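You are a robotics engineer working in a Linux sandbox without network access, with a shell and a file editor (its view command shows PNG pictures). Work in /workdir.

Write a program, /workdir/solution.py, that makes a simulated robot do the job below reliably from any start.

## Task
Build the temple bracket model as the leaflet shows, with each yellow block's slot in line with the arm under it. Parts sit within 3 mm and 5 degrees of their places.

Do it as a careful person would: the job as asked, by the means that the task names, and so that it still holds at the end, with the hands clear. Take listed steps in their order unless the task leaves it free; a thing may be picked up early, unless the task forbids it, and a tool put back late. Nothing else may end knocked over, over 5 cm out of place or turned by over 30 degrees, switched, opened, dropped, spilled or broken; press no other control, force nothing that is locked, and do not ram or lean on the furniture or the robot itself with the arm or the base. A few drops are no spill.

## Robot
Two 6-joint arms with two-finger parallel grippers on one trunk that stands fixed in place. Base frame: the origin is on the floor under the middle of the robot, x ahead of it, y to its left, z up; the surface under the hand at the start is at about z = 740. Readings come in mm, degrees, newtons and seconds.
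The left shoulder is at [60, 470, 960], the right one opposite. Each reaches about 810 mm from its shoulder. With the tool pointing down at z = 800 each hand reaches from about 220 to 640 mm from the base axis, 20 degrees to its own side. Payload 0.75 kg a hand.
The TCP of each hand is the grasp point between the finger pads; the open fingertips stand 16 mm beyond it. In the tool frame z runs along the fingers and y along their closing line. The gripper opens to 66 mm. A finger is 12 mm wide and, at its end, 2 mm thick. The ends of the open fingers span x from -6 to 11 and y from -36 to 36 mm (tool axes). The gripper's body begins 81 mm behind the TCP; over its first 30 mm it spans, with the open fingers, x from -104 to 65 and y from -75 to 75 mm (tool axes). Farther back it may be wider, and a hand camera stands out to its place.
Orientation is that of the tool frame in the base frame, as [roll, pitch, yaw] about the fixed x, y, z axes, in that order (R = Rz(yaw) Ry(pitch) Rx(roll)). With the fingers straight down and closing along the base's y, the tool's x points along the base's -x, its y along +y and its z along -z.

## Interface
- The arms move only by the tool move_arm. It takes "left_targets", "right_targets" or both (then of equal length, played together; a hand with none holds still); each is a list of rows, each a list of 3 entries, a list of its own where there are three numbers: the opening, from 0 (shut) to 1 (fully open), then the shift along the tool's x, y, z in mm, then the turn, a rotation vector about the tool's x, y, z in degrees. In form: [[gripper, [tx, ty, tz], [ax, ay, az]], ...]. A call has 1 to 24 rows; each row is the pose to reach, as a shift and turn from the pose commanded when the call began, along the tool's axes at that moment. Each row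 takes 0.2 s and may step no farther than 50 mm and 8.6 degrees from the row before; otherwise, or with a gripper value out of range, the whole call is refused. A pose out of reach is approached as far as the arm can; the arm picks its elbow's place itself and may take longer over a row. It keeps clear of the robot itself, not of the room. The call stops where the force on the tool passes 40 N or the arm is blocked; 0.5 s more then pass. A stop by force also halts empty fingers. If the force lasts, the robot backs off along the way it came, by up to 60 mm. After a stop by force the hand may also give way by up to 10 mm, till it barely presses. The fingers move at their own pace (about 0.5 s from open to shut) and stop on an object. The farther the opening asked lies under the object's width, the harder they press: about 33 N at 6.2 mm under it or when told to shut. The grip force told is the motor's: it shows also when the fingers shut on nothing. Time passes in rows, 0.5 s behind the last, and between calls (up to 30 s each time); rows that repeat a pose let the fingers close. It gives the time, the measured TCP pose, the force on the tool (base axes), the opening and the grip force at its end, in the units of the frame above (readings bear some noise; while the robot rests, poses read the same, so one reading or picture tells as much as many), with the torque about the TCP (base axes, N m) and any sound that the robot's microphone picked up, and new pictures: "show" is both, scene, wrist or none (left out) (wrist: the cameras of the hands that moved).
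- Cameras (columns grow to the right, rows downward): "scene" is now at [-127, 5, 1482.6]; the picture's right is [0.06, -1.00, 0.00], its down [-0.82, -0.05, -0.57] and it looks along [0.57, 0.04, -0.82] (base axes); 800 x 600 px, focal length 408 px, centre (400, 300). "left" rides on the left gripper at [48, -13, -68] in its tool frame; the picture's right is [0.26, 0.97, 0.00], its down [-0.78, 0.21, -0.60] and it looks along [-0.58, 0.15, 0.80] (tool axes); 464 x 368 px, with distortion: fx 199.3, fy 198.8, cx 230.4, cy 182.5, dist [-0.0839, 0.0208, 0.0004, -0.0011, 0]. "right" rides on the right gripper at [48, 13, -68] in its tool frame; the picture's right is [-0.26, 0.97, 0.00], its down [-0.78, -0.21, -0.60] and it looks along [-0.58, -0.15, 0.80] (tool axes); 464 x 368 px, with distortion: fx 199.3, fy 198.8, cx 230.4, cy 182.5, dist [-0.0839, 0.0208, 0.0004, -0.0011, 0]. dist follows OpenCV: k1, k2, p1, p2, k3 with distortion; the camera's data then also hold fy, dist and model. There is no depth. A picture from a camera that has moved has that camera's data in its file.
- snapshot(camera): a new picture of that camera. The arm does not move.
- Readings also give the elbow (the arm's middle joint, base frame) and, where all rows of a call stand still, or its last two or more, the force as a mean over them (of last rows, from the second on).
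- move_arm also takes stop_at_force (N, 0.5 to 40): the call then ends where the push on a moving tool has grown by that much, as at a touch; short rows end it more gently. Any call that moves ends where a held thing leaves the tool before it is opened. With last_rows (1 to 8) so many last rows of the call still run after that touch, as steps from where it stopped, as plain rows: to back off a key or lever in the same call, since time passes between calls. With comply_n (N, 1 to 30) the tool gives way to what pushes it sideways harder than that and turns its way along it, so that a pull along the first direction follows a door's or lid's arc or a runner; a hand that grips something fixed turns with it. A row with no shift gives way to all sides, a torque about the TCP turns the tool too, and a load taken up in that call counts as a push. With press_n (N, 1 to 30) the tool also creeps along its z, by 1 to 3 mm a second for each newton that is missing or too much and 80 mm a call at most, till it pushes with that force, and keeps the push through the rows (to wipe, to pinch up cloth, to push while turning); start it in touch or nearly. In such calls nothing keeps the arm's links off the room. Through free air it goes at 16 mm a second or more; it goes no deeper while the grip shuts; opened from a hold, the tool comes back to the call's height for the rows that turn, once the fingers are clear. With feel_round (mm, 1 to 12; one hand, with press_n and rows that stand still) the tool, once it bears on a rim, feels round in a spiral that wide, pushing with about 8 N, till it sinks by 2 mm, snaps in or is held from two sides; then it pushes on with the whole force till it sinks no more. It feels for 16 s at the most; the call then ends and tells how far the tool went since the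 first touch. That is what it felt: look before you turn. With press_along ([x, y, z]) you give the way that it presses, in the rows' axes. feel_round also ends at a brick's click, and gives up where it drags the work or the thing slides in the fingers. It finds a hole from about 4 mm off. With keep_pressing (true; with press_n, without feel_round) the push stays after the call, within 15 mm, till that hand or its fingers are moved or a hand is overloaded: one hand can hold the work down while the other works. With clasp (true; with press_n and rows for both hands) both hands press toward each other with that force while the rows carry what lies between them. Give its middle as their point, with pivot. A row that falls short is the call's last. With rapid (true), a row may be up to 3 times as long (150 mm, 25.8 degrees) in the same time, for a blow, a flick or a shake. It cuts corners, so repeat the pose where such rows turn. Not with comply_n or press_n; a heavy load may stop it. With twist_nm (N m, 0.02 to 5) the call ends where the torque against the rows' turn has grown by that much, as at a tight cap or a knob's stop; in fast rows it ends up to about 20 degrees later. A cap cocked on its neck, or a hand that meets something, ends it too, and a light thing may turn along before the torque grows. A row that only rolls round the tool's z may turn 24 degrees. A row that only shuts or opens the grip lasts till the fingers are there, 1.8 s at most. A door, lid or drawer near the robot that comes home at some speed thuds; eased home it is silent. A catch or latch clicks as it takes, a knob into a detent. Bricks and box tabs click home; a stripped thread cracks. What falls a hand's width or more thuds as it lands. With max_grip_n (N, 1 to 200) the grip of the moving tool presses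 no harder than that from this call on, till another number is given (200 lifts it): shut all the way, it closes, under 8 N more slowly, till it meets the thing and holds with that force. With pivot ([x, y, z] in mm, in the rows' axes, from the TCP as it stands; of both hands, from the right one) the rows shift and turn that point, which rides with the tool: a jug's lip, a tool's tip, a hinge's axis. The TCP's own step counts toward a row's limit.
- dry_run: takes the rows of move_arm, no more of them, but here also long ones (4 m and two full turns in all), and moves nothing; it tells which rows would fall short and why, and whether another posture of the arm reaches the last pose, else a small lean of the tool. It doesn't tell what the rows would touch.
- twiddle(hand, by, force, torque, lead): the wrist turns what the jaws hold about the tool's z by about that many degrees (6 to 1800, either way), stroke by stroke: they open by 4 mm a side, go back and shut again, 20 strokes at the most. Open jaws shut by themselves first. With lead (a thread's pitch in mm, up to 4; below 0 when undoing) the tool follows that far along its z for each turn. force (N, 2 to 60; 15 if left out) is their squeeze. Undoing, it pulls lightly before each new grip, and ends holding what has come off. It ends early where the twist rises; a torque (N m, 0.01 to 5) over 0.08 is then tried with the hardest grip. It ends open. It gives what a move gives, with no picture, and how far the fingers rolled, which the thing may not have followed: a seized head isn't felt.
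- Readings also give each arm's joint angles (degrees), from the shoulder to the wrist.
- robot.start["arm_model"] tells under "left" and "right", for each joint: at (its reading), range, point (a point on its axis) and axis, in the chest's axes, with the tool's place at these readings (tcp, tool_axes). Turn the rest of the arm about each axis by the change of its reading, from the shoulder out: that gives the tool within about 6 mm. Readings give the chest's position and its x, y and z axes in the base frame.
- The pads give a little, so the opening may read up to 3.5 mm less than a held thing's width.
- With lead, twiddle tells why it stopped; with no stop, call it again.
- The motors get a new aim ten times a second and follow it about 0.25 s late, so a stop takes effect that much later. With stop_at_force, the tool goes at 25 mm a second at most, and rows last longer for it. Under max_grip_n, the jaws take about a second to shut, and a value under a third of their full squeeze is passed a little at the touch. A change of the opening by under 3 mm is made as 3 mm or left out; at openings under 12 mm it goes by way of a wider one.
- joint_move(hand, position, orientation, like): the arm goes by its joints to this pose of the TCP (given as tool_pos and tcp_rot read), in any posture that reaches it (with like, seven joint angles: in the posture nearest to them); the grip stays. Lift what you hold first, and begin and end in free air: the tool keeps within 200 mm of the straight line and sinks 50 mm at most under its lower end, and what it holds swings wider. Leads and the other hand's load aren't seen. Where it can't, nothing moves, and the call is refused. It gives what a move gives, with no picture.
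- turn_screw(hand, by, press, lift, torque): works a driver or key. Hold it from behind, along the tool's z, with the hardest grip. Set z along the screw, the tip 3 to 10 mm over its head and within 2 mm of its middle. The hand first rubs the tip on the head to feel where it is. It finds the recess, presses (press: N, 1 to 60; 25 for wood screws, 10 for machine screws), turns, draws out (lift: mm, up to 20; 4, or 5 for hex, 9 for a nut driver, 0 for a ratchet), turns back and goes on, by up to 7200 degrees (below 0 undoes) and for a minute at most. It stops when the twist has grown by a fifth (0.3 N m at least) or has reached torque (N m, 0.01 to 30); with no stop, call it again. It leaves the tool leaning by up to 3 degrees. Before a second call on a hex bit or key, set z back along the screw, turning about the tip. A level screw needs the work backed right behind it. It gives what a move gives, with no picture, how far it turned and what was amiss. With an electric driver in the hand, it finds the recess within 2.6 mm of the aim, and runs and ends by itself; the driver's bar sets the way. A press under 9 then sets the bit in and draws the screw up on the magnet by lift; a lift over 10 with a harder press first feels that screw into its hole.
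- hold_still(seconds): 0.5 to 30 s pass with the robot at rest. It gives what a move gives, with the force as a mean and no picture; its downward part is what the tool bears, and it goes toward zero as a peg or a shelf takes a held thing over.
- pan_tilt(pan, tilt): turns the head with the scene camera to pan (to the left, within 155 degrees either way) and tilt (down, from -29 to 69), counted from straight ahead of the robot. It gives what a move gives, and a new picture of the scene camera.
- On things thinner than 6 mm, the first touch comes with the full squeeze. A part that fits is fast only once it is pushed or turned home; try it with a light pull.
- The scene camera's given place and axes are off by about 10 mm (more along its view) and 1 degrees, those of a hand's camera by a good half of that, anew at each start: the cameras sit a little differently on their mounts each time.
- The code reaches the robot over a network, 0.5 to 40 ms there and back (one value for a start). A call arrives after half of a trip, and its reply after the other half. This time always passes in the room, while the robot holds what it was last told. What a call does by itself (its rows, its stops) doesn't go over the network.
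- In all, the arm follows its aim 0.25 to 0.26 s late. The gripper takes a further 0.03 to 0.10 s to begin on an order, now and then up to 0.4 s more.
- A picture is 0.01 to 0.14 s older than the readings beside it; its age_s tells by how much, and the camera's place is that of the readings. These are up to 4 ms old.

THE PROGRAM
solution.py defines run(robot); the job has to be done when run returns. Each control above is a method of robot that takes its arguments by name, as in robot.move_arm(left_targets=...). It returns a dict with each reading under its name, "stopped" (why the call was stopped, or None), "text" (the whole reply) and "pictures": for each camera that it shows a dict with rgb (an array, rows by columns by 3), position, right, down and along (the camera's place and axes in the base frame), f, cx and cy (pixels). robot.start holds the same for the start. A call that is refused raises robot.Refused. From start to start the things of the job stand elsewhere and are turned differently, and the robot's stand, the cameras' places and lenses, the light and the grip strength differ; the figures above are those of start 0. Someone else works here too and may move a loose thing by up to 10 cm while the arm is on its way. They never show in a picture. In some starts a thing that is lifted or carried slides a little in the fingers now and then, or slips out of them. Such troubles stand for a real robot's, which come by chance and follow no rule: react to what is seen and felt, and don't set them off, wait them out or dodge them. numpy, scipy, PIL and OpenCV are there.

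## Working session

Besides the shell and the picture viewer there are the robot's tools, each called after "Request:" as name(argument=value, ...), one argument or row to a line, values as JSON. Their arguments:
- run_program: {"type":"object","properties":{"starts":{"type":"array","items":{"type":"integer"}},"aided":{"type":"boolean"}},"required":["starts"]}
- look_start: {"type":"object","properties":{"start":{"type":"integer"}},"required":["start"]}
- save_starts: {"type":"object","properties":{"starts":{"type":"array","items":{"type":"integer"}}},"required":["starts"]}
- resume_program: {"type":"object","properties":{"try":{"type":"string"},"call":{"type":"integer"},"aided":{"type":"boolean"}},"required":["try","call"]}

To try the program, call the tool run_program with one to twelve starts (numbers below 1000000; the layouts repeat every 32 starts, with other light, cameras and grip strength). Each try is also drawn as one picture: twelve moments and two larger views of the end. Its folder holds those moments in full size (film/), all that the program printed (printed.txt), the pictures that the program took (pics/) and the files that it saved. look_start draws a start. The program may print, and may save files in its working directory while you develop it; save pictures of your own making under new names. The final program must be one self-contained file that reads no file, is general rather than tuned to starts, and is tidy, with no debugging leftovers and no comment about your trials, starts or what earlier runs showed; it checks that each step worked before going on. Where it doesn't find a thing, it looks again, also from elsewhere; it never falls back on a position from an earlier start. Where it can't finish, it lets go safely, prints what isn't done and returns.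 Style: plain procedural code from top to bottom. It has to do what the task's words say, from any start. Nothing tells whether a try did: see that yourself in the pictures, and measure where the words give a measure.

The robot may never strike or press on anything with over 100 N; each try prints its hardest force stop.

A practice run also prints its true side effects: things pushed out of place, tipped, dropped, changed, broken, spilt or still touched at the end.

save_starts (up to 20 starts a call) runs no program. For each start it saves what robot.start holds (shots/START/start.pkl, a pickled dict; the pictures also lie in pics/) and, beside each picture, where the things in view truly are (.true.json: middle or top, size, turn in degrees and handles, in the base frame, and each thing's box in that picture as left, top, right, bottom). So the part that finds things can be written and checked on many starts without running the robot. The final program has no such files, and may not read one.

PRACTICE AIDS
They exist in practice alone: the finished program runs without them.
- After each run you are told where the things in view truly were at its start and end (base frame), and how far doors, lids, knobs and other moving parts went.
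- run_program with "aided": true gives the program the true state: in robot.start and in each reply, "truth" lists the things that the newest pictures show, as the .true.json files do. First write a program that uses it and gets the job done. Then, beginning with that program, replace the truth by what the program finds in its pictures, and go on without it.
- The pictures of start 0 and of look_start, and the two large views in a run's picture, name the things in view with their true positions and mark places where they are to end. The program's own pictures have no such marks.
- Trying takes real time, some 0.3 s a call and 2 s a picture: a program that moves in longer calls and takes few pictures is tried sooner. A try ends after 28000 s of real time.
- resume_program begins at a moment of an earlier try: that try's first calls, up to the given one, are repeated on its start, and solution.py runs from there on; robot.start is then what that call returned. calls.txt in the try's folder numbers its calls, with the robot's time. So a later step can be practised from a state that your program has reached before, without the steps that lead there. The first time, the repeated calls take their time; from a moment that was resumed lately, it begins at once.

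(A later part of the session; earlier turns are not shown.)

```bash
cd /workdir && cat src/p2.py src/p5.py
```

```text
# ---------------------------------------------------------------- moving the hands

ARM_PLAY = np.array([2.5, 1.5, 1.5, 2.5, 2.5, 3, 25, 25, 4])
TOOL_PLAY = np.array([1.5, 1.5, 1.5, 0.6, 0.6, 0.6])
JERK = np.array([0.09, 0.17, 0.2, 0.05, 0.05, 0.25])
FULL_OPENING = 66.0


class Setback(Exception):
    """A step didn't go as planned."""


def read_tool(reply, hand):
    return pose(reply[hand + '_tool_pos'],
                Rotation.from_euler('xyz', reply[hand + '_tcp_rot'], degrees=True).as_matrix())


def enter_hand(hand, start):
    WORLD[hand] = dict(shoulder=np.array([60, 470 if hand == 'left' else -470, 960]), on=None,
                       error=np.zeros(15), offset=np.zeros(15), doubt=np.diag(np.r_[ARM_PLAY, TOOL_PLAY] ** 2),
                       mount=inverse(read_tool(start, hand)) @ given_camera(start['pictures'][hand]),
                       width=start[hand + '_grip_width'], opening=FULL_OPENING, command=None, known=False,
                       lag=np.zeros((2, 6)))
    WORLD[hand]['joints'] = backward(hand, read_tool(start, hand))


def take_readings(reply):
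    """The farther an arm has moved, the less is known of its errors."""
    for hand in HANDS:
        state = WORLD[hand]
        joints = backward(hand, read_tool(reply, hand))
        kept = np.exp(-length(joints - state['joints']) / 25)
        fade = np.r_[np.ones(9), np.full(6, kept)]
        state.update(joints=joints, width=reply[hand + '_grip_width'], error=state['error'] * fade,
                     doubt=state['doubt'] * np.outer(fade, fade)
                     + np.diag((1 - kept ** 2) * np.r_[0.1 * ARM_PLAY[:6], 0, 0, 0, TOOL_PLAY] ** 2))


def between(start, end, shift, turn):
    """Poses on the straight way to `end`, at most `shift` and `turn` apart."""
    step = as_vector(inverse(start) @ end)
    count = int(max(length(step[:3]) / shift, length(step[3:]) / turn)) + 1
    return [start @ as_pose(step * k / count) for k in range(1, count + 1)]


def command_for(hand, joints, way):
    """The command that leaves the joints at these readings, when each turns up (1), down (-1) or not at all (0)."""
    reach = length(forearm_pose(hand, joints)[:2, 3] - WORLD[hand]['shoulder'][:2])
    up, down = WORLD[hand]['lag'] + [(-0.27, reach / 1150, 0.12, -0.1, -0.05, -0.3),
                                     (0.27, reach / 243, 0.95, 0.15, 0.15, 0.25)]
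    return forward(hand, joints - (up + down) / 2 - way * (up - down) / 2)


def renew_command(robot, hand):
    """Rows count from the pose commanded last. Where that isn't known, this commands the present one anew."""
    state = WORLD[hand]
    state['command'] = command_for(hand, state['joints'], 0)
    angles = Rotation.from_matrix(state['command'][:3, :3]).as_euler('xyz', degrees=True)
    try:
        take_readings(robot.joint_move(hand=hand, position=state['command'][:3, 3].tolist(), orientation=angles.tolist()))
    except robot.Refused:
        pass


def follow(robot, hand, route, free=True):
    """Runs an arm through a list of joint readings. In free air, what it falls short by tells its lag."""
    state = WORLD[hand]
    if state['command'] is None:
        renew_command(robot, hand)
    commands, at, way = [state['command']], state['joints'], np.zeros(6)
    for joints in route:
        turns = abs(joints - at) > JERK / 2
        at, way = np.where(turns, joints, at), np.where(turns, np.sign(joints - at), way)
        commands += between(commands[-1], command_for(hand, at, way), 45, 7)
    for k in range(1, len(commands), 16):
        send(robot, hand, commands[k:k + 16])
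    if free and abs(state['joints'] - at).max() > 2:
        state['command'] = None
    elif free:
        state['lag'] += 0.3 * np.array([way > 0, way < 0]) * (state['joints'] - at).clip(-0.6, 0.6)
        state['lag'] = state['lag'].clip(-0.8, 0.8)


def send(robot, hand, commands):
    state = WORLD[hand]
    steps = [as_vector(inverse(state['command']) @ command) for command in commands]
    rows = [[state['opening'] / FULL_OPENING, step[:3].tolist(), step[3:].tolist()] for step in steps]
    reply = robot.move_arm(**{hand + '_targets': rows})
    take_readings(reply)
    state['command'] = None if reply['stopped'] else commands[-1]
    for name in held_by(hand):
        if state['width'] < 0.6 * grip_width(WORLD[name]['kind'], inverse(WORLD[name]['home'])):
            del WORLD[name]
            raise Setback(f'the {name} has slipped out of the fingers')
    if reply['stopped']:
        raise Setback(f'the {hand} arm was stopped ({reply["stopped"]})')


def set_fingers(robot, hand, opening):
    WORLD[hand]['opening'] = min(opening, FULL_OPENING)
    if WORLD[hand]['command'] is None:
        renew_command(robot, hand)
    send(robot, hand, [WORLD[hand]['command']] * 3)


def glide(robot, hand, T):
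    follow(robot, hand, [joints_for(hand, step) for step in between(pose_of(hand), T, 10, 4)])


def offset_from(T, goal):
    """The shift and the turn that take T to the goal, in the base's axes."""
    return np.r_[goal[:3, 3] - T[:3, 3], as_vector(goal @ inverse(T))[3:]]


def nudge(robot, name, goal, slack, free=True):
    """Makes a small move of a hand or of the part in it. `slack` is the error that is bearable: sideways, in
    height and in angle. Joints start with a jerk, so only those turn whose help is worth it."""
    hand = lineage(name)[-1]
    T, joints, scale = pose_of(name), WORLD[hand]['joints'], np.repeat(slack, (2, 1, 3))
    carried = inverse(pose_of(hand)) @ T
    effect = np.array([offset_from(T, true_tool(hand, joints + 0.1 * unit) @ carried) / 0.1 / scale
                       for unit in np.eye(6)]).T
    wanted = offset_from(T, goal) / scale
    options = []
    for used in itertools.product((0, 1), repeat=6):
        turns = np.linalg.solve((effect * used).T @ (effect * used) + 0.05 * np.eye(6), (effect * used).T @ wanted)
        options.append((((effect @ turns - wanted) ** 2).sum() + ((effect * used * JERK) ** 2).sum(), turns))
    follow(robot, hand, [joints + min(options, key=first)[1]], free)


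def within(T, goal, slack):
    off = offset_from(T, goal)
    return (np.array([length(off[:2]), abs(off[2]), length(off[3:])]) < slack).all()


def settle(robot, name, goal, slack, tries=8):
    """Brings a hand, or the part in it, close to the goal by the arm's readings."""
    hand = lineage(name)[-1]
    if not within(pose_of(name), goal, (8, 10, 5)):
        glide(robot, hand, goal @ inverse(pose_of(name)) @ pose_of(hand))
    for _ in range(tries):
        if within(pose_of(name), goal, slack):
            break
        nudge(robot, name, goal, slack)
    if not within(pose_of(name), goal, np.add(slack, (3, 4, 2))):
        raise Setback(f'the {hand} hand does not get to its place')


def pulled_in(hand, T):
    """T, drawn level toward the shoulder as far as the arm's length asks."""
    wrist = apply(T, (0, 0, -WRIST)) - WORLD[hand]['shoulder'] - WORLD[hand]['error'][6:9]
    excess = max(0, length(wrist[:2]) - np.sqrt(max(596 ** 2 - wrist[2] ** 2, 0)))
    return pose(np.r_[-excess * wrist[:2] / length(wrist[:2]), 0]) @ T


def route_through(hand, stations):
    """Joint readings along the stations, close enough together for the hand to move 25 mm at most."""
    route = [WORLD[hand]['joints']]
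    for station in stations:
        start, end = route[-1], joints_for(hand, station)
        count = int(max(length(end - start) / 6, length(station[:3, 3] - true_tool(hand, start)[:3, 3]) / 22)) + 1
        route += [start + (end - start) * k / count for k in range(1, count + 1)]
    return route[1:]


def surroundings(hand):
    return bodies_of(name for name in things() if name not in held_by(hand)) + hand_bodies(other_hand(hand))


def room_at(hand, T, obstacles):
    """How close the hand and its load would come to the obstacles with the tool at T, up to 30 mm."""
    load = [(WORLD[name]['shape'], T @ WORLD[name]['home']) for name in held_by(hand)]
    return gap(hand_bodies(hand, T, max(WORLD[hand]['width'], WORLD[hand]['opening'])) + load, obstacles, 30)


def ways(hand, start, goal):
    """Lists of stations that lead to the goal: directly, then ever higher, then swerving toward the robot."""
    yield [goal]
    exits, entries = ([[T], [T, T @ pose((0, 0, -70))], [T, pose((-90, 0, 0)) @ T]] for T in (start, goal))
    for swerve, rise, out, back in itertools.product((0, 40, 140), (0, 40, 80, 130, 190, 250), exits, entries):
        level = max(out[-1][2, 3], back[-1][2, 3]) + rise
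        top = [pulled_in(hand, raised(T, level - T[2, 3])) for T in (out[-1], back[-1])]
        if swerve:
            turn = true_tool(hand, (joints_for(hand, top[0]) + joints_for(hand, top[1])) / 2)[:3, :3]
            top.insert(1, pose((top[0][:3, 3] + top[1][:3, 3]) / 2 - (swerve, 0, 0), turn))
        yield out[1:] + top + back[::-1]


def travel(robot, hand, goal):
    """Takes the hand and its load to `goal` by the first way that keeps clear of everything, or by the clearest."""
    start, obstacles = pose_of(hand), surroundings(hand)
    outline = np.vstack([HAND_OUTLINE] + [apply(WORLD[name]['home'], WORLD[name]['shape']['skin']) for name in held_by(hand)])
    ends = [(T[:3, 3], room_at(hand, T, obstacles)) for T in (start, goal)]
    least, best = 0.7, None
    for stations in ways(hand, start, goal):
        if least == 0 or any(strain(hand, station) == np.inf for station in stations[:-1]):
            continue
        route, shortfall = route_through(hand, stations), 0
        for joints in route:
            T = true_tool(hand, joints)
            wanted = min(30, *(room + 0.25 * length(T[:3, 3] - end) - 3 for end, room in ends))
            shortfall = max(shortfall, meets_trunk(hand, joints, outline),
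                            (wanted - room_at(hand, T, obstacles)) / (max(wanted, 0) + 3))
            if shortfall >= least:
                break
        else:
            least, best = shortfall, route
    if best is None:
        raise Setback(f'the {hand} hand has no free way')
    follow(robot, hand, best)


def withdraw(robot, hand):
    """Moves a hand up a little, or back along its fingers where that leaves clearly more room."""
    start, obstacles = pose_of(hand), surroundings(hand)
    up, back = pulled_in(hand, raised(start, 38)), start @ pose((0, 0, -38))
    room = [np.mean([room_at(hand, T, obstacles) for T in between(start, end, 8, 5)]) for end in (up, back)]
    glide(robot, hand, back if room[1] > room[0] + 3 and not held_by(hand) else up)


def park(robot, hand):
    goal = pose((230, WORLD[hand]['shoulder'][1], 1010)) @ DOWN
    if length(pose_of(hand)[:3, 3] - goal[:3, 3]) > 40:
        travel(robot, hand, goal)


# ---------------------------------------------------------------- carrying parts

HAND_PLAY = (1.5, 0.4, 1.5, 1, 3, 1)


def move_in_map(part, on, T, play, name=None):
    """Enters a part anew: at pose T, carried by `on`."""
    kind = WORLD.pop(part)['kind']
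    return add_thing(kind, on, inverse(pose_of(on)) @ T, play, name)


def tool_for(part, T):
    """The tool's pose that brings a held part to T."""
    return T @ inverse(WORLD[part]['home'])


def see_held(robot, hands, part):
    if not agrees(look(robot, hands), part, 0.45):
        raise Setback(f'the {part} is not seen in the fingers')


def grip(robot, part, hand, grasp, relabelled, away):
    """Closes a hand on a part, coming from the direction `away`. From then on its grasp counts as `relabelled`,
    which is the same grasp on the part turned into itself."""
    def backed(distance):
        return pose(distance * away) @ pose_of(part) @ grasp

    kind, planned = WORLD[part]['kind'], pose_of(part)
    width, relabelled = grip_width(kind, grasp), squeezed(kind, relabelled)
    sunk = (apply(pose_of(part), WORLD[part]['shape']['skin']) @ away).max() - (apply(backed(0), FINGERTIP) @ away).min()
    clear = min(sunk, 36) + 6
    WORLD[hand]['opening'] = min(width + 2 * FINGER_ROOM, FULL_OPENING)
    travel(robot, hand, pulled_in(hand, backed(clear + 25)))
    for distance, slack in ((clear, (1.5, 4, 2)), (1.5, (1.5, 3, 2))):
        if not agrees(look(robot, [hand], part), part, 0.55):
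            forget(part)
            raise Setback(f'the {part} is not where it was')
        if not within(pose_of(part), planned, (25, 25, 25)):
            raise Setback(f'the {part} lies otherwise than it seemed')
        settle(robot, hand, backed(distance), slack)
    look(robot, [hand])
    settle(robot, hand, backed(0.5), (1.3, 1.7, 1.5))
    set_fingers(robot, hand, 0)
    if not -4.5 < WORLD[hand]['width'] - grip_width(kind, relabelled) < 2:
        forget(part)
        raise Setback(f'the fingers did not close on the {part}')
    in_hand = aligned(inverse(pose_of(hand)) @ pose_of(part) @ grasp @ inverse(relabelled), relabelled[None, :3, 1], 1)
    in_hand[1, 3] -= apply(in_hand, relabelled[:3, 3])[1]
    return move_in_map(part, hand, pose_of(hand) @ in_hand, HAND_PLAY)


def open_fingers(robot, hand, width):
    for room in (2, FINGER_ROOM):
        set_fingers(robot, hand, width + 2 * room)


def pick(robot, part, hand, grasp, relabelled):
    park(robot, other_hand(hand))
    part = grip(robot, part, hand, grasp, relabelled, np.array([0, 0, 1]))
    glide(robot, hand, pulled_in(hand, raised(pose_of(hand), 35)))
    see_held(robot, [hand], part)
    return part


def hand_over(robot, part, T, grasp, relabelled):
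    """Passes a held part to the other hand, with the part at pose T."""
    giver = WORLD[part]['on']
    width = grip_width(WORLD[part]['kind'], inverse(WORLD[part]['home']))
    travel(robot, giver, tool_for(part, T))
    see_held(robot, [giver], part)
    part = grip(robot, part, other_hand(giver), grasp, relabelled, -(pose_of(part) @ grasp)[:3, 2])
    open_fingers(robot, giver, width)
    glide(robot, giver, pose_of(giver) @ pose((0, 0, -45)))
    park(robot, giver)
    see_held(robot, [other_hand(giver)], part)
    return part


def release(robot, part, on, T, play, name=None):
    """Lets a held part go, which is then at pose T and carried by `on`."""
    hand, width = WORLD[part]['on'], grip_width(WORLD[part]['kind'], inverse(WORLD[part]['home']))
    part = move_in_map(part, on, T, play, name)
    open_fingers(robot, hand, width)
    glide(robot, hand, pulled_in(hand, raised(pose_of(hand), 38)))
    return part


def set_down(robot, part, T):
    """Leaves a held part on the table at pose T."""
    hand = WORLD[part]['on']
    SHUNNED.append(T[:2, 3])
    travel(robot, hand, raised(tool_for(part, T), 30))
    look(robot, [hand])
    settle(robot, part, raised(T, 6), (3, 3, 2))
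    SHUNNED.pop()
    for push in range(5):
        if pose_of(part)[2, 3] < T[2, 3] + 1.5:
            break
        nudge(robot, part, raised(T, -push), (3, 1, 2), free=False)
    part = release(robot, part, None, levelled(WORLD[part]['kind'], pose_of(part)), table_play(3, 5))
    look(robot, [hand], part)
    return part


def put_away(robot, part):
    """Leaves a held part on a free spot of the table, upright if the grasp allows that."""
    hand, kind, grasp = WORLD[part]['on'], WORLD[part]['kind'], inverse(WORLD[part]['home'])
    obstacles = bodies_besides(part)
    for rest, room, turn in itertools.product(rests(kind), (22, 9), symmetries(kind)):
        tool = levelled(kind, rest @ turn) @ grasp
        if abs(tool[2, 1]) < 0.2 and tool[2, 2] < -0.55:
            lift = max(0, TABLE + 4 - apply(tool, FINGERTIP)[:, 2].min())
            places = [raised(T, lift) for T in free_places(part, rest @ turn, room)]
            places = cheapest([(reach_cost(hand, T @ grasp), T) for T in places], 60)
            places = cheapest([(cost + crowding(hand, T @ grasp, grip_width(kind, grasp), obstacles), T) for cost, T in places], 1)
            if places:
                return set_down(robot, part, places[0][1])
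    raise Setback(f'there is no room to put the {part} down')


def carry(robot, part, moves):
    """Makes the moves. Their hold counts as tried in vain till the part has safely arrived."""
    TRIED.append(manner(*moves[0][1:3]))
    for move, *arguments in moves:
        part = move(robot, part, *arguments)
    if WORLD[part]['on'] is None:
        TRIED.pop()
    return part


def free_hands(robot):
    """Takes both hands clear. What they hold is left on the table."""
    for hand in sorted(HANDS, key=held_by):
        if not held_by(hand) and WORLD[hand]['opening'] == 0:
            set_fingers(robot, hand, WORLD[hand]['width'] + 2 * FINGER_ROOM)
        if room_at(hand, pose_of(hand), surroundings(hand)) < 20:
            withdraw(robot, hand)
        for part in held_by(hand):
            put_away(robot, part)
        park(robot, hand)
```

```bash
cd /workdir && cat src/p4.py
```

```text
# ---------------------------------------------------------------- choosing grasps

FINGER_ROOM = 6.0
TRIED, SHUNNED = [], []  # holds and spots on the table that have let the robot down


def reaching(along, tips, tilt):
    """The tool's pose with its pads at x = `along`, closing along y, and the fingertips at height `tips`."""
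    T = pitched(-tilt) @ DOWN
    return pose((along - apply(T, (2.3, 0, 9))[0], 0, tips - apply(T, FINGERTIP)[:, 2].min())) @ T


def upright_styles(kind):
    """Poses of the tool on a part, each with a cost. The fingers close on two of its upright sides."""
    tilts = (-45, -30, -15, 0, 10, 20, 30, 38, 45, 52)
    if kind == 'block':
        sites, tilts = [(0, 0, 0, 4.5), (0.8, 90, 0, 3.5), (0.4, 0, -3, 8)], tilts + (48, 56)
    elif kind in ('column', 'capital'):
        sites, tilts = [(0, 0, 0, 55 if kind == 'column' else 8)], tilts + (-60, 60, 70)
    else:
        sites = [(along / 100 + (along / 60) ** 4 + tips / 20, 0, side * along, tips)
                 for along in (17, 26, 36, 44, 60, 76, 92) if along < SHAPES[kind]['high'][0]
                 for side in (1, -1) for tips in (5, 10.5)]
    return [(cost + ((tilt - 10) / 50) ** 2, yawed(heading) @ reaching(along, tips, tilt))
            for (cost, heading, along, tips), tilt in itertools.product(sites, tilts)]


def lying_styles(kind, up):
    """The same for a part that has tipped over; `up` is the vertical in its frame."""
    centre, closings, sites = (0, 0, 50 if kind == 'column' else 14 if kind == 'capital' else 10), np.eye(3)[:2], [0]
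    if kind == 'column':
        closings = np.cross([up], (0, 0, 1))
    elif kind not in ('block', 'capital'):
        closings = np.eye(3)[1:]
        sites = [along for along in (-58, -40, -26, -17, 17, 26, 40, 58) if abs(along) < SHAPES[kind]['high'][0] - 25]
    styles = []
    for closing, along, tilt in itertools.product(np.r_[closings, -closings], sites, (-30, -15, 0, 15, 30, 45)):
        if abs(closing @ up) < 0.4:
            closing, ahead = (axis / length(axis) for axis in (closing, np.cross(closing, up)))
            frame = pose(centre, np.c_[ahead, closing, np.cross(ahead, closing)])
            styles.append(((along / 60) ** 2 + ((tilt - 10) / 50) ** 2, frame @ reaching(along, -4, tilt)))
    return styles


def crowding(hand, T, width, obstacles):
    """How close the opened hand comes to other things on its way down to T; infinite where it is too close."""
    fingers, rest = 8, 25
    for height in (0, 18, 40):
        bodies = hand_bodies(hand, raised(T, height), width + 2 * FINGER_ROOM)
        fingers = gap(bodies[:2], obstacles, fingers)
        rest = gap(bodies[2:], obstacles + bodies_of(['table']), rest)
        if fingers < 1 or rest < 6 or apply(bodies[0][1], FINGERTIP)[:, 2].min() < TABLE + 2.5:
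            return np.inf
    return 3 * (1 - fingers / 8) ** 2 + 2 * (1 - rest / 25) ** 2


def reach_cost(hand, T):
    return max(strain(hand, raised(T, 12)), strain(hand, T), strain(hand, pulled_in(hand, raised(T, 40))))


def bodies_besides(part):
    return bodies_of(name for name in things() if name not in (part, 'table'))


def manner(hand, grasp):
    """What tells one way of holding a part from another: the hand, its tilt and how deep it reaches."""
    return hand, *grasp[2].round(1)


def holds(kind, T, obstacles):
    """For each hand and style: the cost of holding a part at pose T so, the hand, and the better way round.

    What has been tried in vain costs more.
    """
    styles, turns = (upright_styles(kind), symmetries(kind)) if is_upright(T) else (lying_styles(kind, T[2, :3]), [np.eye(4)])
    for hand, (cost, style) in itertools.product(HANDS, styles):
        best = (np.inf, hand, style)
        for grasp in sorted((turn @ style for turn in turns), key=lambda G: reach_cost(hand, T @ G)):
            total = cost / 2 + TRIED.count(manner(hand, style)) / 2 + reach_cost(hand, T @ grasp)
            if total < best[0]:
                best = min(best, (total + crowding(hand, T @ grasp, grip_width(kind, grasp), obstacles), hand, grasp), key=first)
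        yield best


def cheapest(options, count):
    return sorted((option for option in options if option[0] < np.inf), key=first)[:count]


def slanting_holds(part):
    """Holds for a block that stands too far off to be met squarely: on its near end, or across its corners."""
    T, obstacles, options = pose_of(part), bodies_besides(part), []
    if WORLD[part]['kind'] != 'block' or not is_upright(T):
        return []
    sites = list(itertools.product((0, 10, 20), (0, -5, -10))) + [(32, 0), (40, -3), (45, -5)]
    for hand, turn, side, (slant, along), tilt in itertools.product(HANDS, range(0, 360, 90), (1, -1), sites,
                                                                    (30, 38, 45, 49, 52)):
        grasp = yawed(turn + side * slant) @ reaching(along, 4.5, tilt)
        cost = TRIED.count(manner(hand, grasp)) / 2 + (slant / 35) ** 2 - along / 20
        options.append((cost + reach_cost(hand, T @ grasp), hand, grasp))
    return cheapest([(cost + crowding(hand, T @ grasp, grip_width('block', grasp), obstacles), hand, grasp)
                     for cost, hand, grasp in cheapest(options, 60)], 3)


def squeezed(kind, grasp):
    """A grasp once the fingers have closed: a block that they meet at a small slant turns square and slips ahead."""
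    slant = (np.degrees(np.arctan2(grasp[1, 1], grasp[0, 1])) + 45) % 90 - 45
    if kind != 'block' or abs(slant) > 25:
        return grasp
    return yawed(-slant) @ pose(-abs(slant) / 4 * grasp[:3, 2] * (1, 1, 0)) @ grasp


def on_table(shape, T):
    """Whether a shape lies among the places where things stood at first, and so clear of the table's edges."""
    sides = WORLD['table']['sides']
    return (apply(T, shape['skin'])[:, :2] @ sides[:, :2].T + sides[:, 2]).max() < 3


def free_places(part, rest, room):
    """Poses on the table at which a part that lies as in `rest` has so much room all round."""
    kind, shape, obstacles = WORLD[part]['kind'], WORLD[part]['shape'], bodies_besides(part)
    x, y = pose_of('base')[:2, 3]
    for spot in itertools.product(x + np.arange(-200, 100, room + 4), y + np.arange(-390, 391, room + 6)):
        if (gap([(SHAPES['block'], pose((*spot, TABLE)))], obstacles, room) >= room
                and all(length(spot - other) > 60 for other in SHUNNED)):
            for heading in range(0, 360 // len(symmetries(kind)) if is_upright(rest) else 360, 30):
                T = levelled(kind, pose((*spot, 0), (0, 0, heading)) @ rest)
                if on_table(shape, T) and gap([(shape, T)], obstacles, room) >= room:
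                    yield T


def plan_relay(part, picks, places, room, later=()):
    """A carry to a free spot where one of the `places` holds can take the part up again, also when the `later`
    bodies have been added."""
    kind, obstacles = WORLD[part]['kind'], bodies_besides(part)
    picks, places = ([(cost, hand, grasp, turn @ squeezed(kind, grasp)) for cost, hand, grasp in choices
                      for turn in symmetries(kind)] for choices in (picks, places))
    options, plans = [], []
    for T in free_places(part, np.eye(4), room):
        down, up = (cheapest([(cost + reach_cost(hand, T @ held), hand, grasp, held) for cost, hand, grasp, held in choices], 1)
                    for choices in (picks, places))
        if down and up:
            options.append((down[0][0] + up[0][0], T, down[0], up[0]))
    for cost, T, (_, hand, grasp, relabelled), (_, taker, _, taken) in cheapest(options, 400):
        if plans and cost > min(plans, key=first)[0]:
            break
        width = grip_width(kind, grasp)
        cost += crowding(hand, T @ relabelled, width, obstacles) + crowding(taker, T @ taken, width, obstacles + list(later))
        plans.append((cost, [(pick, hand, grasp, relabelled), (set_down, T)]))
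    return cheapest(plans, 1)


def leave_room(kind, giver, given, taken):
    """Whether two hands can hold a part at once with these grasps, and each can back off along its fingers."""
    for backs in ((0, 0), (20, 0), (0, 20), (45, 0), (0, 45)):
        one, other = (gripper_bodies(hand, grasp @ pose((0, 0, -back)), grip_width(kind, grasp) + 2 * FINGER_ROOM)
                      for hand, grasp, back in zip((giver, other_hand(giver)), (given, taken), backs))
        if gap(one[2:], other, 18) < 18 or gap(one[:2], other[2:], 18) < 18 or gap(one[:2], other[:2], 4) < 4:
            return False
    return True


def meeting_pose(part, giver, given, taken):
    """A pose of the part in free air at which both hands reach their grasps, with its cost."""
    taker, obstacles, options = other_hand(giver), bodies_besides(part) + bodies_of(['table']), []
    for spot, heading, tilt, roll in itertools.product(((310, 0, 960), (330, 0, 1080)), range(-120, 121, 30),
                                                       range(0, 101, 25), range(0, 360, 30)):
        T = pose(spot, (0, 0, heading)) @ pitched(-tilt) @ DOWN @ yawed(roll) @ pose(turn=given[:3, :3].T)
        cost = strain(giver, T @ given) + (spot[2] - 960) / 200
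        if cost < 3:
            options.append((cost + max(strain(taker, T @ taken @ pose((0, 0, -back))) for back in (0, 65)), T))
    for cost, T in cheapest(options, 20):
        giving = hand_bodies(giver, T @ given)
        taking = [body for back in (0, 65) for body in hand_bodies(taker, T @ taken @ pose((0, 0, -back)), FULL_OPENING)]
        if gap(giving + taking + [(WORLD[part]['shape'], T)], obstacles, 40) >= 40 and gap(giving[4:], taking, 40) >= 40:
            return cost, T
    return np.inf, None


def can_set_down(grasp):
    """Whether a part that is held so can be set upright on the table."""
    return abs(grasp[2, 1]) < 0.2 and grasp[2, 2] < 0 and -0.72 < grasp[2, 0] < 0.52


def plan_handover(part, picks, places):
    """A carry in which one hand passes the part to the other, to go on to its seat or to be set down upright."""
    kind = WORLD[part]['kind']
    takes = [(cost, hand, grasp, []) for cost, hand, grasp in places]
    if not is_upright(pose_of(part)):
        takes += [(cost + 2, hand, grasp, [(put_away,)])
                  for hand in HANDS for cost, grasp in upright_styles(kind) if can_set_down(grasp)]
    pairs = [(taking + giving, giver, given, turn @ grasp, grasp, then)
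             for (giving, giver, given), (taking, taker, grasp, then) in itertools.product(picks, takes) if giver != taker
             for turn in symmetries(kind) if given[:3, 2] @ (turn @ grasp)[:3, 2] < 0.3]
    plans = []
    for cost, giver, given, taken, relabelled, then in cheapest(pairs, 3000):
        if len(plans) < 8 and leave_room(kind, giver, given, taken):
            strained, T = meeting_pose(part, giver, given, taken)
            plans += cheapest([(cost + strained, [(pick, giver, given, given), (hand_over, T, taken, relabelled)] + then)], 1)
    return cheapest(plans, 1)


def plan(candidates, seat):
    """The next carry toward a seat: the part, and its moves, each a function with its further arguments.

    The part goes there directly, by way of a spot on the table, or from hand to hand. Failing all that, it is
    put somewhere else.
    """
    kind, last_resort = WORLD[candidates[0]]['kind'], []
    at_seat = list(holds(kind, seat, bodies_besides(candidates[0])))
    places = cheapest(at_seat, 60)
    for part in candidates if places else ():
        at_part = list(holds(kind, pose_of(part), bodies_besides(part)))
        picks = cheapest(at_part, 40) or slanting_holds(part)
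        if not picks:
            continue
        if is_upright(pose_of(part)):
            plans = cheapest([(taken[0] + left[0], [(pick, *taken[1:], left[2])]) for taken, left in zip(at_part, at_seat)], 1)
            detour = 6.5 if kind == 'column' else 1.5
            if not plans or plans[0][0] > picks[0][0] + places[0][0] + detour:
                plans += [(cost + detour, moves) for cost, moves in plan_relay(part, picks[:3], places[:4], 22)]
            plans = plans or plan_relay(part, picks[:3], places[:4], 9)
        else:
            plans = [(cost, [(pick, hand, grasp, grasp), (put_away,)]) for cost, hand, grasp in picks if can_set_down(grasp)]
        plans = plans or plan_handover(part, picks, places)
        if plans:
            return part, cheapest(plans, 1)[0][1]
        _, hand, grasp = picks[0]
        last_resort.append((part, [(pick, hand, grasp, grasp), (put_away,)]))
    if not last_resort:
        raise Setback(f'no grasp on the {kind} is free')
    return last_resort[0]


def model_before(step):
    """The model's bodies as they will stand when a step is due."""
    poses, bodies = {'base': pose_of('base')}, []
    for name, kind, carrier, home, _ in itertools.takewhile(lambda other: other[0] != step[0], leaflet_steps()):
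        poses[name] = poses[carrier] @ home
        bodies.append((SHAPES[kind], poses[name]))
    return bodies


def hemmed_in(part, step):
    """Whether the model will have left no easy grasp on a loose part when a step is due."""
    obstacles = model_before(step) + bodies_of(['leaflet', 'base'])
    return not any(cost < 2.5 for cost, *_ in holds(WORLD[part]['kind'], pose_of(part), obstacles))
```

```bash
cd /workdir && cat src/p3.py; cat dev/wrap.py; cat dev/s1.py; cat dev/sum.sh; cat dev/tr.sh
```

```text
# ---------------------------------------------------------------- finding things

def find_patch(picture, depth, width, yaws, rim_behind):
    """The front edge's middle of the grey rectangle on the table that stands out best, and how well it does."""
    step, rim = 3, 9
    kernel = np.pad(np.ones((depth // step, width // step), 'f4'), ((rim, rim * rim_behind), (rim, rim)))
    kernel = kernel / kernel.sum() - (1 - kernel) / (1 - kernel).sum()
    grid = np.stack(np.meshgrid(np.arange(-360, 360, step), np.arange(-700, 700, step), 0, indexing='ij'), -1)[:, :, 0]
    found = []
    for yaw in yaws:
        frame = pose((540, 0, TABLE + 3), (0, 0, yaw))
        pixels = project(picture, apply(inverse(camera_of(picture)) @ frame, grid))
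        fit = cv2.matchTemplate(sample(picture['matches'][COLOURS.index('grey')], pixels), kernel, cv2.TM_CCORR)
        row, column = np.unravel_index(fit.argmax(), fit.shape)
        found.append((fit.max(), frame @ pose(grid[row + rim, column + rim] + (-1.5, width / 2 - 1.5, -3))))
    return max(found, key=first)


def unexplained(picture, colour):
    """For each pixel: 1 where it has the colour and no known thing accounts for it, -1 where it speaks against one."""
    match = picture['matches'][COLOURS.index(colour)]
    covered, claimed = np.zeros((2,) + match.shape, 'u1')
    for shape, T in seen_bodies(picture):
        if shape is not SHAPES['table'] and apply(T, shape['middle'])[2] > -40:
            mask = silhouette(picture, shape, T)
            covered |= mask
            claimed |= mask * (shape['colour'] in (colour, None))
    claimed = cv2.dilate(claimed, np.ones((7, 7)))
    return np.where(match > 0.5, 1.0 - claimed, covered - 1.0).astype('f4')


def blobs(picture, evidence, farthest=1500):
    """The places on the table where unexplained colour is seen, each with its area in square mm."""
    count, _, stats, middles = cv2.connectedComponentsWithStats((evidence > 0).astype('u1'))
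    found = []
    for pixel, area in zip(middles[1:], stats[1:, cv2.CC_STAT_AREA]):
        if area >= 12:
            spot = on_level(picture, pixel, TABLE + 12)
            distance = apply(inverse(camera_of(picture)), spot)[2]
            area = area * (distance / picture['f']) ** 2
            if 190 < spot[0] < 830 and abs(spot[1]) < 620 and 0 < distance < farthest and area > 120:
                found.append((spot, area))
    return sorted(found, key=lambda entry: -entry[1])


def cover(picture, evidence, shape, T):
    """Slides a shape over the table to where it covers most of the evidence. Gives the share covered, too."""
    to_camera = inverse(camera_of(picture))
    for reach in (22, 8):
        middle = apply(to_camera @ T, shape['middle'])
        margin = int(np.clip(reach * picture['f'] / max(middle[2], 1), 2, 50))
        mask = silhouette(picture, shape, to_camera @ T)
        x, y, w, h = cv2.boundingRect(mask)
        if not w:
            return 0, 0, T
        window = np.pad(evidence, margin)[y:y + h + 2 * margin, x:x + w + 2 * margin]
        fit = cv2.matchTemplate(window, mask[y:y + h, x:x + w].astype('f4'), cv2.TM_CCORR)
        shift = np.array(np.unravel_index(fit.argmax(), fit.shape))[::-1] - margin
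        before = apply(T, shape['middle'])
        T = pose(on_level(picture, project(picture, middle) + shift, before[2]) - before) @ T
    return fit.max(), fit.max() / mask.sum(), T


def likely_poses(picture, evidence, kind, spot, tipped):
    """Poses of a part near a spot, each with the area and the share of it that the evidence covers."""
    shape, poses = SHAPES[kind], []
    pixel = project(picture, apply(inverse(camera_of(picture)), spot))
    for rest in rests(kind)[:None if tipped else 1]:
        for yaw in range(0, 180 if abs(rest[2, 2]) > 0.9 else 360, 15 if shape['radius'] < 55 else 6):
            T = levelled(kind, yawed(yaw) @ rest)
            middle = apply(T, shape['middle'])
            poses.append(cover(picture, evidence, shape, pose(on_level(picture, pixel, middle[2]) - middle) @ T) + (kind,))
    return poses


def missing_kinds(colour):
    known = [WORLD[name]['kind'] for name in things()]
    return [kind for kind, count in PARTS.items() if SHAPES[kind]['colour'] == colour and known.count(kind) < count]


def recognise(picture, poses):
    """Fits the edges of a part, starting from the likeliest poses of each way to lie, and keeps the best fit if
    it is a good one."""
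    tried, fits = [], []
    for _, covered, T, kind in sorted(poses, key=first, reverse=True):
        alike = [U for other, U in tried if other == kind and length(U[2, :3] - T[2, :3]) < 0.1]
        if covered > 0.3 and len(alike) < 6 and all(length(as_vector(inverse(T) @ U)[3:]) > 20 for U in alike):
            tried.append((kind, T))
            name = add_thing(kind, None, T, table_play(8, 15))
            report = adjust([picture], [name], (5, 3, 3, 2), still=True)[0]
            if agrees(report, name, 0.72):
                fits.append((report[name]['support'] * report[name]['share'], kind, pose_of(name)))
            del WORLD[name]
    for _, kind, T in sorted(fits, key=first)[-1:]:
        pixels = project(picture, apply(inverse(camera_of(picture)) @ T, SHAPES[kind]['skin']))
        if in_frame(picture, pixels).mean() > (0.95 if kind == 'block' else 0.6):
            add_thing(kind, None, levelled(kind, T), table_play(3, 5))


def discover(picture, colours, tipped=False):
    """Enters the missing parts that the picture shows into the map."""
    for colour in colours:
        passed = []
        while missing_kinds(colour):
            evidence = unexplained(picture, colour)
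            spots = [spot for spot, _ in blobs(picture, evidence, 300 if picture['camera'] in HANDS else 1500)
                     if all(length(spot - other) > 3 for other in passed)]
            if not spots:
                break
            passed.append(spots[0])
            poses = [entry for kind in missing_kinds(colour)
                     for entry in likely_poses(picture, evidence, kind, spots[0], tipped)]
            if picture['camera'] in HANDS:
                recognise(picture, poses)
            else:
                _, covered, T, kind = max(poses, key=first)
                if covered > 0.4:
                    add_thing(kind, None, T, table_play(3, 5))


def mount_fits(picture):
    """How a hand's camera may truly sit, judged by where it shows the open fingertips, and how well each way fits."""
    mount, fits = WORLD[picture['camera']]['mount'], []
    name = add_thing('fingertips', picture['camera'], np.eye(4), (5, 5, 5, 0.6, 0.6, 0.6), 'fingertips')
    for distance in range(-15, 16, 5):
        WORLD[name]['offset'] = np.r_[distance * mount[:3, 2], 0, 0, 0]
        report = adjust([picture], [name], (6, 12, 8, 5, 3, 2), [name], still=True)[0]
        fits.append((report[name]['share'] * agrees(report, name), inverse(as_pose(WORLD[name]['offset'])) @ mount))
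    del WORLD[name]
    return fits


def viewpoints(hands, spot, distance, tilts=(0, 15, 30, 45, 60), more=()):
    """Poses from which a hand's camera shows the spot, the easiest first. They keep clear of the map's things
    and of `more` bodies."""
    obstacles = bodies_of(things()) + list(more)
    views = []
    for hand, heading, tilt, farther in itertools.product(hands, range(-120, 121, 20), tilts, (0, 50)):
        T = pose(spot, (0, 0, heading)) @ pitched(-tilt) @ DOWN @ pose((0, 0, -distance - farther))
        views.append((strain(hand, T) + ((tilt - tilts[0]) / 50) ** 2 + farther / 50, hand, T))
    for cost, hand, T in sorted(views, key=first):
        if cost < np.inf and gap(hand_bodies(hand, T, FULL_OPENING), obstacles, 35) >= 35:
            to_camera = inverse(T @ WORLD[hand]['mount'])
            seen = apply(to_camera, spot)
            depth = cast([(shape, to_camera @ U) for shape, U in obstacles], seen[None] / seen[2])[0][0]
            if depth > seen[2] - 40:
                yield hand, T


def view(robot, hands, spot, attempt=0, distance=130):
    """Looks at a spot with a hand camera, if one gets there; each further attempt comes from another side."""
    chosen = []
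    for hand, T in viewpoints(hands, spot, distance):
        if all(hand != other or length(as_vector(inverse(T) @ U)[3:]) > 35 for other, U in chosen):
            chosen.append((hand, T))
        if len(chosen) > attempt:
            break
    if chosen:
        hand, T = chosen[attempt % len(chosen)]
        park(robot, other_hand(hand))
        WORLD[hand]['opening'] = FULL_OPENING
        travel(robot, hand, T)
        return snapshot(robot, hand)


def overview(robot, attempt=0):
    """A picture from the head, its centre shifted so that the map lies on it."""
    for hand in HANDS:
        park(robot, hand)
    reply = robot.pan_tilt(pan=(0, 12, -12)[attempt % 3], tilt=(50, 46, 54)[attempt % 3])
    take_readings(reply)
    picture = balanced(prepared(reply['pictures']['scene'], 'scene'))
    total = -1e-3 * (np.mgrid[-15:16, -15:16] ** 2).sum(0)
    for shape, T in seen_bodies(picture):
        if shape['colour']:
            match = np.pad(picture['matches'][COLOURS.index(shape['colour'])], 15)
            total += cv2.matchTemplate(match, silhouette(picture, shape, T).astype('f4'), cv2.TM_CCORR)
    down, right = np.array(np.unravel_index(total.argmax(), total.shape)) - 15
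    return {**picture, 'cx': picture['cx'] + right, 'cy': picture['cy'] + down}


def find_fixtures(robot):
    """Finds the leaflet, the base, and the column in its holder."""
    for attempt in range(3):
        picture = overview(robot, attempt)
        leaflet_fit, leaflet = find_patch(picture, 81, 426, range(-44, 45, 2), False)
        base_fit, base = find_patch(picture, 114, 111, [0], True)
        discover(picture, ['red'])
        if leaflet_fit > 0.55 and base_fit > 0.55 and not missing_kinds('red'):
            add_thing('leaflet', None, leaflet, np.zeros(6), 'leaflet')
            add_thing('base', None, base @ pose((53, 0, 0)), np.zeros(6), 'base')
            x, y = WORLD.pop('column 1')['home'][:2, 3]
            add_thing('holder', None, pose((x - 5, y, TABLE)), (6, 6, 0.1, 0.1, 0.1, 8), 'holder')
            add_thing('column', 'holder', pose((0, 0, HOLDER_TOP - COLUMN_FOOT)), SEAT_PLAY['column'])
            discover(picture, ['blue', 'green', 'orange'])
            return
    raise Setback('the leaflet, the base or the column is not to be seen')


def find_bearings(robot, hand):
    """Learns how the hand's camera sits, and the arm's errors from looks at the base."""
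    fits, good = mount_fits(prepared(robot.start['pictures'][hand], hand)), 0
    for attempt in range(8):
        picture = view(robot, [hand], pose_of('base')[:3, 3], attempt, 150)
        if picture is None:
            break
        if not good:
            picture = balanced(picture)
            fits += mount_fits(picture)
            share, WORLD[hand]['mount'] = max(fits, key=first)
            if share < 0.93 - 0.05 * attempt:
                continue
        if agrees(explain([picture]), 'base'):
            WORLD[hand]['known'] = True
            good += 1
            if good == 2:
                return
    raise Setback(f'the {hand} camera does not recognise the base')


def is_gone(picture, name):
    """Whether a thing's colour is missing at a place that the picture shows well."""
    bodies = seen_bodies(picture, [name])
    pixels = np.argwhere(silhouette(picture, *bodies[0]))[:, ::-1]
    if not len(pixels):
        return False
    seen = pixels[cast(bodies, rays(picture, pixels))[1] == 0]
    match = cv2.dilate(picture['matches'][COLOURS.index(bodies[0][0]['colour'])], np.ones((5, 5)))
    return len(seen) > 0.4 * len(pixels) and match[seen[:, 1], seen[:, 0]].mean() < 0.55


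def check_model(robot, scene):
    """Takes out of the map what has left the model. The head's picture raises the doubt, and a close look decides."""
    for name in reversed([name for name in things() if 'base' in lineage(name)[1:]]):
        if name in WORLD and is_gone(scene, name):
            picture = view(robot, HANDS, apply(pose_of(name), WORLD[name]['shape']['middle']))
            if picture and not agrees(explain([picture], name), name, 0.5) and is_gone(picture, name):
                forget(name)


def find_parts(robot):
    """Brings the map of the loose parts up to date. All stand upright at first; later one may have fallen."""
    later, base = 'sides' in WORLD['table'], pose_of('base')[:3, 3]
    for attempt in range(4):
        scene = overview(robot, attempt)
        for name in loose_parts():
            if is_gone(scene, name):
                del WORLD[name]
        check_model(robot, scene)
        discover(scene, [] if later else ['blue', 'green', 'orange'])
        hidden = [base + (x, y, 10) for x, y in ((110, 0), (60, 130), (60, -130), (-100, 0))] if attempt else []
        for colour in COLOURS[:5]:
            visited = []
            while missing_kinds(colour):
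                seen = sorted((spot for spot, _ in blobs(scene, unexplained(scene, colour))), key=lambda s: length(s - base))
                spots = [spot for spot in seen + hidden if all(length(spot - other) > 30 for other in visited)]
                if not spots:
                    break
                visited.append(spots[0])
                picture = view(robot, HANDS, spots[0], attempt)
                if picture:
                    explain([picture])
                    discover(picture, [colour], later)
        if not any(missing_kinds(colour) for colour in COLOURS[:5]):
            break
    footprints = [apply(T, shape['skin'])[:, :2] for shape, T in bodies_of(things()) if shape['colour']]
    WORLD['table'].setdefault('sides', ConvexHull(np.vstack(footprints)).equations)


# ======== dev wrapper
import pickle as _pk, time as _tm, traceback as _tb
np.set_printoptions(precision=1, suppress=True, linewidth=220)
_LOG = []; _OUT = []; _S = dict(call=0, depth=0, clock=0)
def _p(*a): _OUT.append('[%d %.0f] ' % (_S['call'], _S['clock']) + ' '.join(str(x) for x in a))
def _state():
    return {n: {k: (v.copy() if isinstance(v, np.ndarray) else v) for k, v in t.items() if k != 'shape'} for n, t in WORLD.items()}
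def _short(n): return n.replace('the ', '').replace(' block on ', '/').replace('short ', 's').replace('middle ', 'm').replace('long ', 'l').replace('block ', 'k').replace('blue', 'B').replace('green', 'G').replace(' ', '')
class _Robot:
    def __init__(s, r): s.r = r; s.start = r.start; s.Refused = r.Refused
    def __getattr__(s, name):
        def f(**k):
            rep = getattr(s.r, name)(**k); _S['call'] += 1; _S['clock'] = rep.get('clock', _S['clock'])
            for p in rep.get('pictures', {}).values(): p['call'] = _S['call']
            if rep.get('truth'): _LOG.append(('truth', _S['call'], rep['truth']))
            if rep.get('stopped'): _p('STOPPED', rep['stopped'], rep['left_ft_force'], rep['right_ft_force'])
            if 'sound' in rep.get('text', '').lower() or 'heard' in rep.get('text', '').lower(): _p('SOUND', [l for l in rep['text'].split('\n') if 'sound' in l.lower() or 'heard' in l.lower()])
            if 'short' in rep.get('text', '').replace('short blue', '').replace('short green', ''): _p('SHORT', [l[:200] for l in rep['text'].split('\n') if 'short' in l])
            return rep
        return f
def _slim(p): return {k: v for k, v in p.items() if k not in ('image', 'matches', 'rgb')}
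_explain = explain
def explain(pictures, suspect=None):
    before = _state(); T0 = {p['camera']: pose_of(p['camera']) for p in pictures}; t = _tm.process_time()
    rep = _explain(pictures, suspect)
    _LOG.append(('look', [_slim(p) for p in pictures], before, _state(), suspect, rep))
    _p('  look', *[(h[0], str(as_vector(inverse(T) @ pose_of(h)))) for h, T in T0.items()], '%.1fs' % (_tm.process_time() - t),
       ' '.join('%s:%d/%.2f' % (_short(n), r['expected'], r['share']) for n, r in rep.items() if r['expected'] > 8 and (r['share'] < .75 or n == suspect or WORLD[n]['on'] in HANDS)))
    return rep
_discover = discover
def discover(picture, *a, **k):
    before = _state(); _discover(picture, *a, **k)
    _LOG.append(('discover', [_slim(picture)], before, _state(), a, None))
    _p('  discover', picture['camera'], [(_short(n), str(as_vector(pose_of(n))[[0, 1, 5]])) for n in WORLD if n not in before])
_glide = glide
def glide(robot, hand, T):
    d = T[:3, 3] - pose_of(hand)[:3, 3]; _glide(robot, hand, T)
    _p('    glide', d, 'err', offset_from(T, pose_of(hand)))
_nudge = nudge
def nudge(robot, name, T, slack, free=True):
    d = T[:3, 3] - pose_of(name)[:3, 3]; _nudge(robot, name, T, slack, free)
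    _p('    nudge', d, 'err', offset_from(T, pose_of(name)), '' if free else 'contact')
_follow = follow
def follow(robot, hand, route, free=True):
    q0 = WORLD[hand]['joints']; _follow(robot, hand, route, free)
    if WORLD[hand]['command'] is None: _p('DESYNC', WORLD[hand]['joints'] - route[-1])
    _LOG.append(('move', hand, q0, route[-1], WORLD[hand]['joints'], None if WORLD[hand]['command'] is None else backward(hand, WORLD[hand]['command']), len(route), free))
_misfit = misfit
def misfit(part, seat):
    m = _misfit(part, seat); _p('   misfit', as_vector(inverse(seat) @ pose_of(part)), 'side %.1f' % m[0]); return m
_plan = plan
def plan(c, seat):
    t = _tm.process_time(); _LOG.append(('plan', _S['call'], _state(), list(c), seat)); r = _plan(c, seat); G = r[1][0][2]
    _p(' plan', r[0], as_vector(pose_of(r[0]))[[0, 1, 5]], 'up', pose_of(r[0])[2, :3], r[1][0][1], 'tcp', G[:3, 3], 'z', G[:3, 2], [(m[0].__name__, str(m[1][:3, 3]) if len(m) > 1 else '') for m in r[1][1:]], '%.1fs' % (_tm.process_time() - t))
    return r
def _traced(name, show=lambda *a: ''):
    f = globals()[name]
    def g(robot, *a, **k):
        _p(name, show(*a)); _LOG.append(('call', _S['call'], name, _state(), a))
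        try: return f(robot, *a, **k)
        except Setback as e:
            _p('SETBACK in', name, e); raise
    g.__name__ = name; globals()[name] = g
for _n in ('make_room', 'hand_over', 'put_away', 'watch', 'pick', 'set_down', 'insert', 'release', 'seated', 'free_hands', 'check_model', 'find_parts', 'find_bearings'): _traced(_n)
_traced('build_step', lambda *a: '=========== ' + a[0])
_traced('travel', lambda h, T: (h, str(T[:3, 3]), str(joints_for(h, T))))
_run = run
def run(robot):
    try: _run(_Robot(robot))
    except Exception:
        _p(_tb.format_exc()); print(_tb.format_exc()[-600:])
    finally:
        _LOG.append(('end', _S['call'], _state()))
        open('trace.txt', 'w').write('\n'.join(_OUT) + '\n'); _pk.dump(_LOG, open('log.pkl', 'wb'))
        print('placed', 20 - len(steps_left()), 'calls', _S['call'], 'cpu %.0f' % _tm.process_time())
# true vs mapped offset of the top arm from the column's axis, at each release
from rv import *
NAMES={'short blue':'short blue arm','middle blue':'middle blue arm','long blue':'long blue arm','middle green':'middle green arm','long green':'long green arm','short green':'short green arm','capital':'capital block','column':'red column'}
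def things_of(l): return l[2] if isinstance(l[2],list) else l[2]['things']
for run in sys.argv[1:]:
    L,d=load(run); print(run); tr=[l for l in L if l[0]=='truth']
    col=[t['centre'] for l in tr for t in things_of(l) if t['name']=='red column'][-1]; c=np.round(np.array(col[:2])/10)*10
    out=[]
    for i,l in enumerate(L):
        if l[0]=='call' and l[2]=='insert':
            j=next(k for k in range(i,len(L)) if L[k][0]=='call' and L[k][2] in('release','free_hands'))
            set_world(L[j][3]); part=l[4][0]; kind=WORLD[part]['kind']; ref=l[4][1] if kind=='block' else part
            est=(inverse(pose_of('base'))@pose_of(ref))[:2,3]
            def true(after):
                for t in tr:
                    if t[1]>=after:
                        for x in things_of(t):
                            if x['name']==NAMES[WORLD[ref]['kind']]: return np.array(x['centre'][:2])-c
                return np.array([9,9])
            held=(inverse(pose_of(l[4][1])@l[4][2])@pose_of(part))[:3,3]; held=(pose_of(l[4][1])@l[4][2])[:2,:2]@held[:2]
            out.append('%s%s map %.1f %.1f true %d %d after %d %d rel %.1f %.1f'%(WORLD[part]['on'][0],kind[:1]+kind.split()[-1][:2],*est,*true(L[j][1]),*true(L[j][1]+4),*held))
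    for k in range(0,len(out),3): print('  '+' | '.join(out[k:k+3]))
#!/bin/bash
# sum.sh RUNPREFIX : setbacks of each start with the step they were in
for d in /workdir/runs/$1*; do echo "== $(basename $d) $(tail -1 $d/printed.txt)"
awk '/=====/{step=$0; sub(/.*=== the /,"",step); sub(/ block on the /,"/",step)} /SETBACK in/{m=$0; sub(/.*SETBACK in [a-z_]* /,"",m); if ($1!=last) print "  " $1, "<" step ">", $5, m; last=$1} /SOUND|Error/{print "  " substr($0,1,150)}' $d/trace.txt | head -${2:-8} | cut -c1-150; done
#!/bin/bash
# tr.sh RUN from to [pattern to drop]
awk -F'[][ ]' -v a=$2 -v b=$3 '$2>=a && $2<=b' /workdir/runs/$1/trace.txt | grep -v "${4:-XXXX}" | sed -e 's/  */ /g' -e 's/\[ /[/g' -e "s/[()']//g" | cut -c1-${W:-130}
```

```bash
cd /workdir && ls runs | tail -12 && cd dev && python3 s1.py 024_start41 024_start34 2>&1 | tail -30 || true
```

```text
023_start3
023_start9
024_start32
024_start34
024_start35
024_start37
024_start38
024_start39
024_start41
024_start45
024_start50
024_start51
Traceback (most recent call last):
  File "/workdir/dev/s1.py", line 6, in <module>
    L,d=load(run); print(run); tr=[l for l in L if l[0]=='truth']
        ~~~~^^^^^
  File "/workdir/dev/rv.py", line 4, in load
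    def load(run): return pickle.load(open(glob.glob('runs/%s*/log.pkl'%run)[0],'rb')),glob.glob('runs/%s*'%run)[0]
                                           ~~~~~~~~~~~~~~~~~~~~~~~~~~~~~~~~~^^^
IndexError: list index out of range
```

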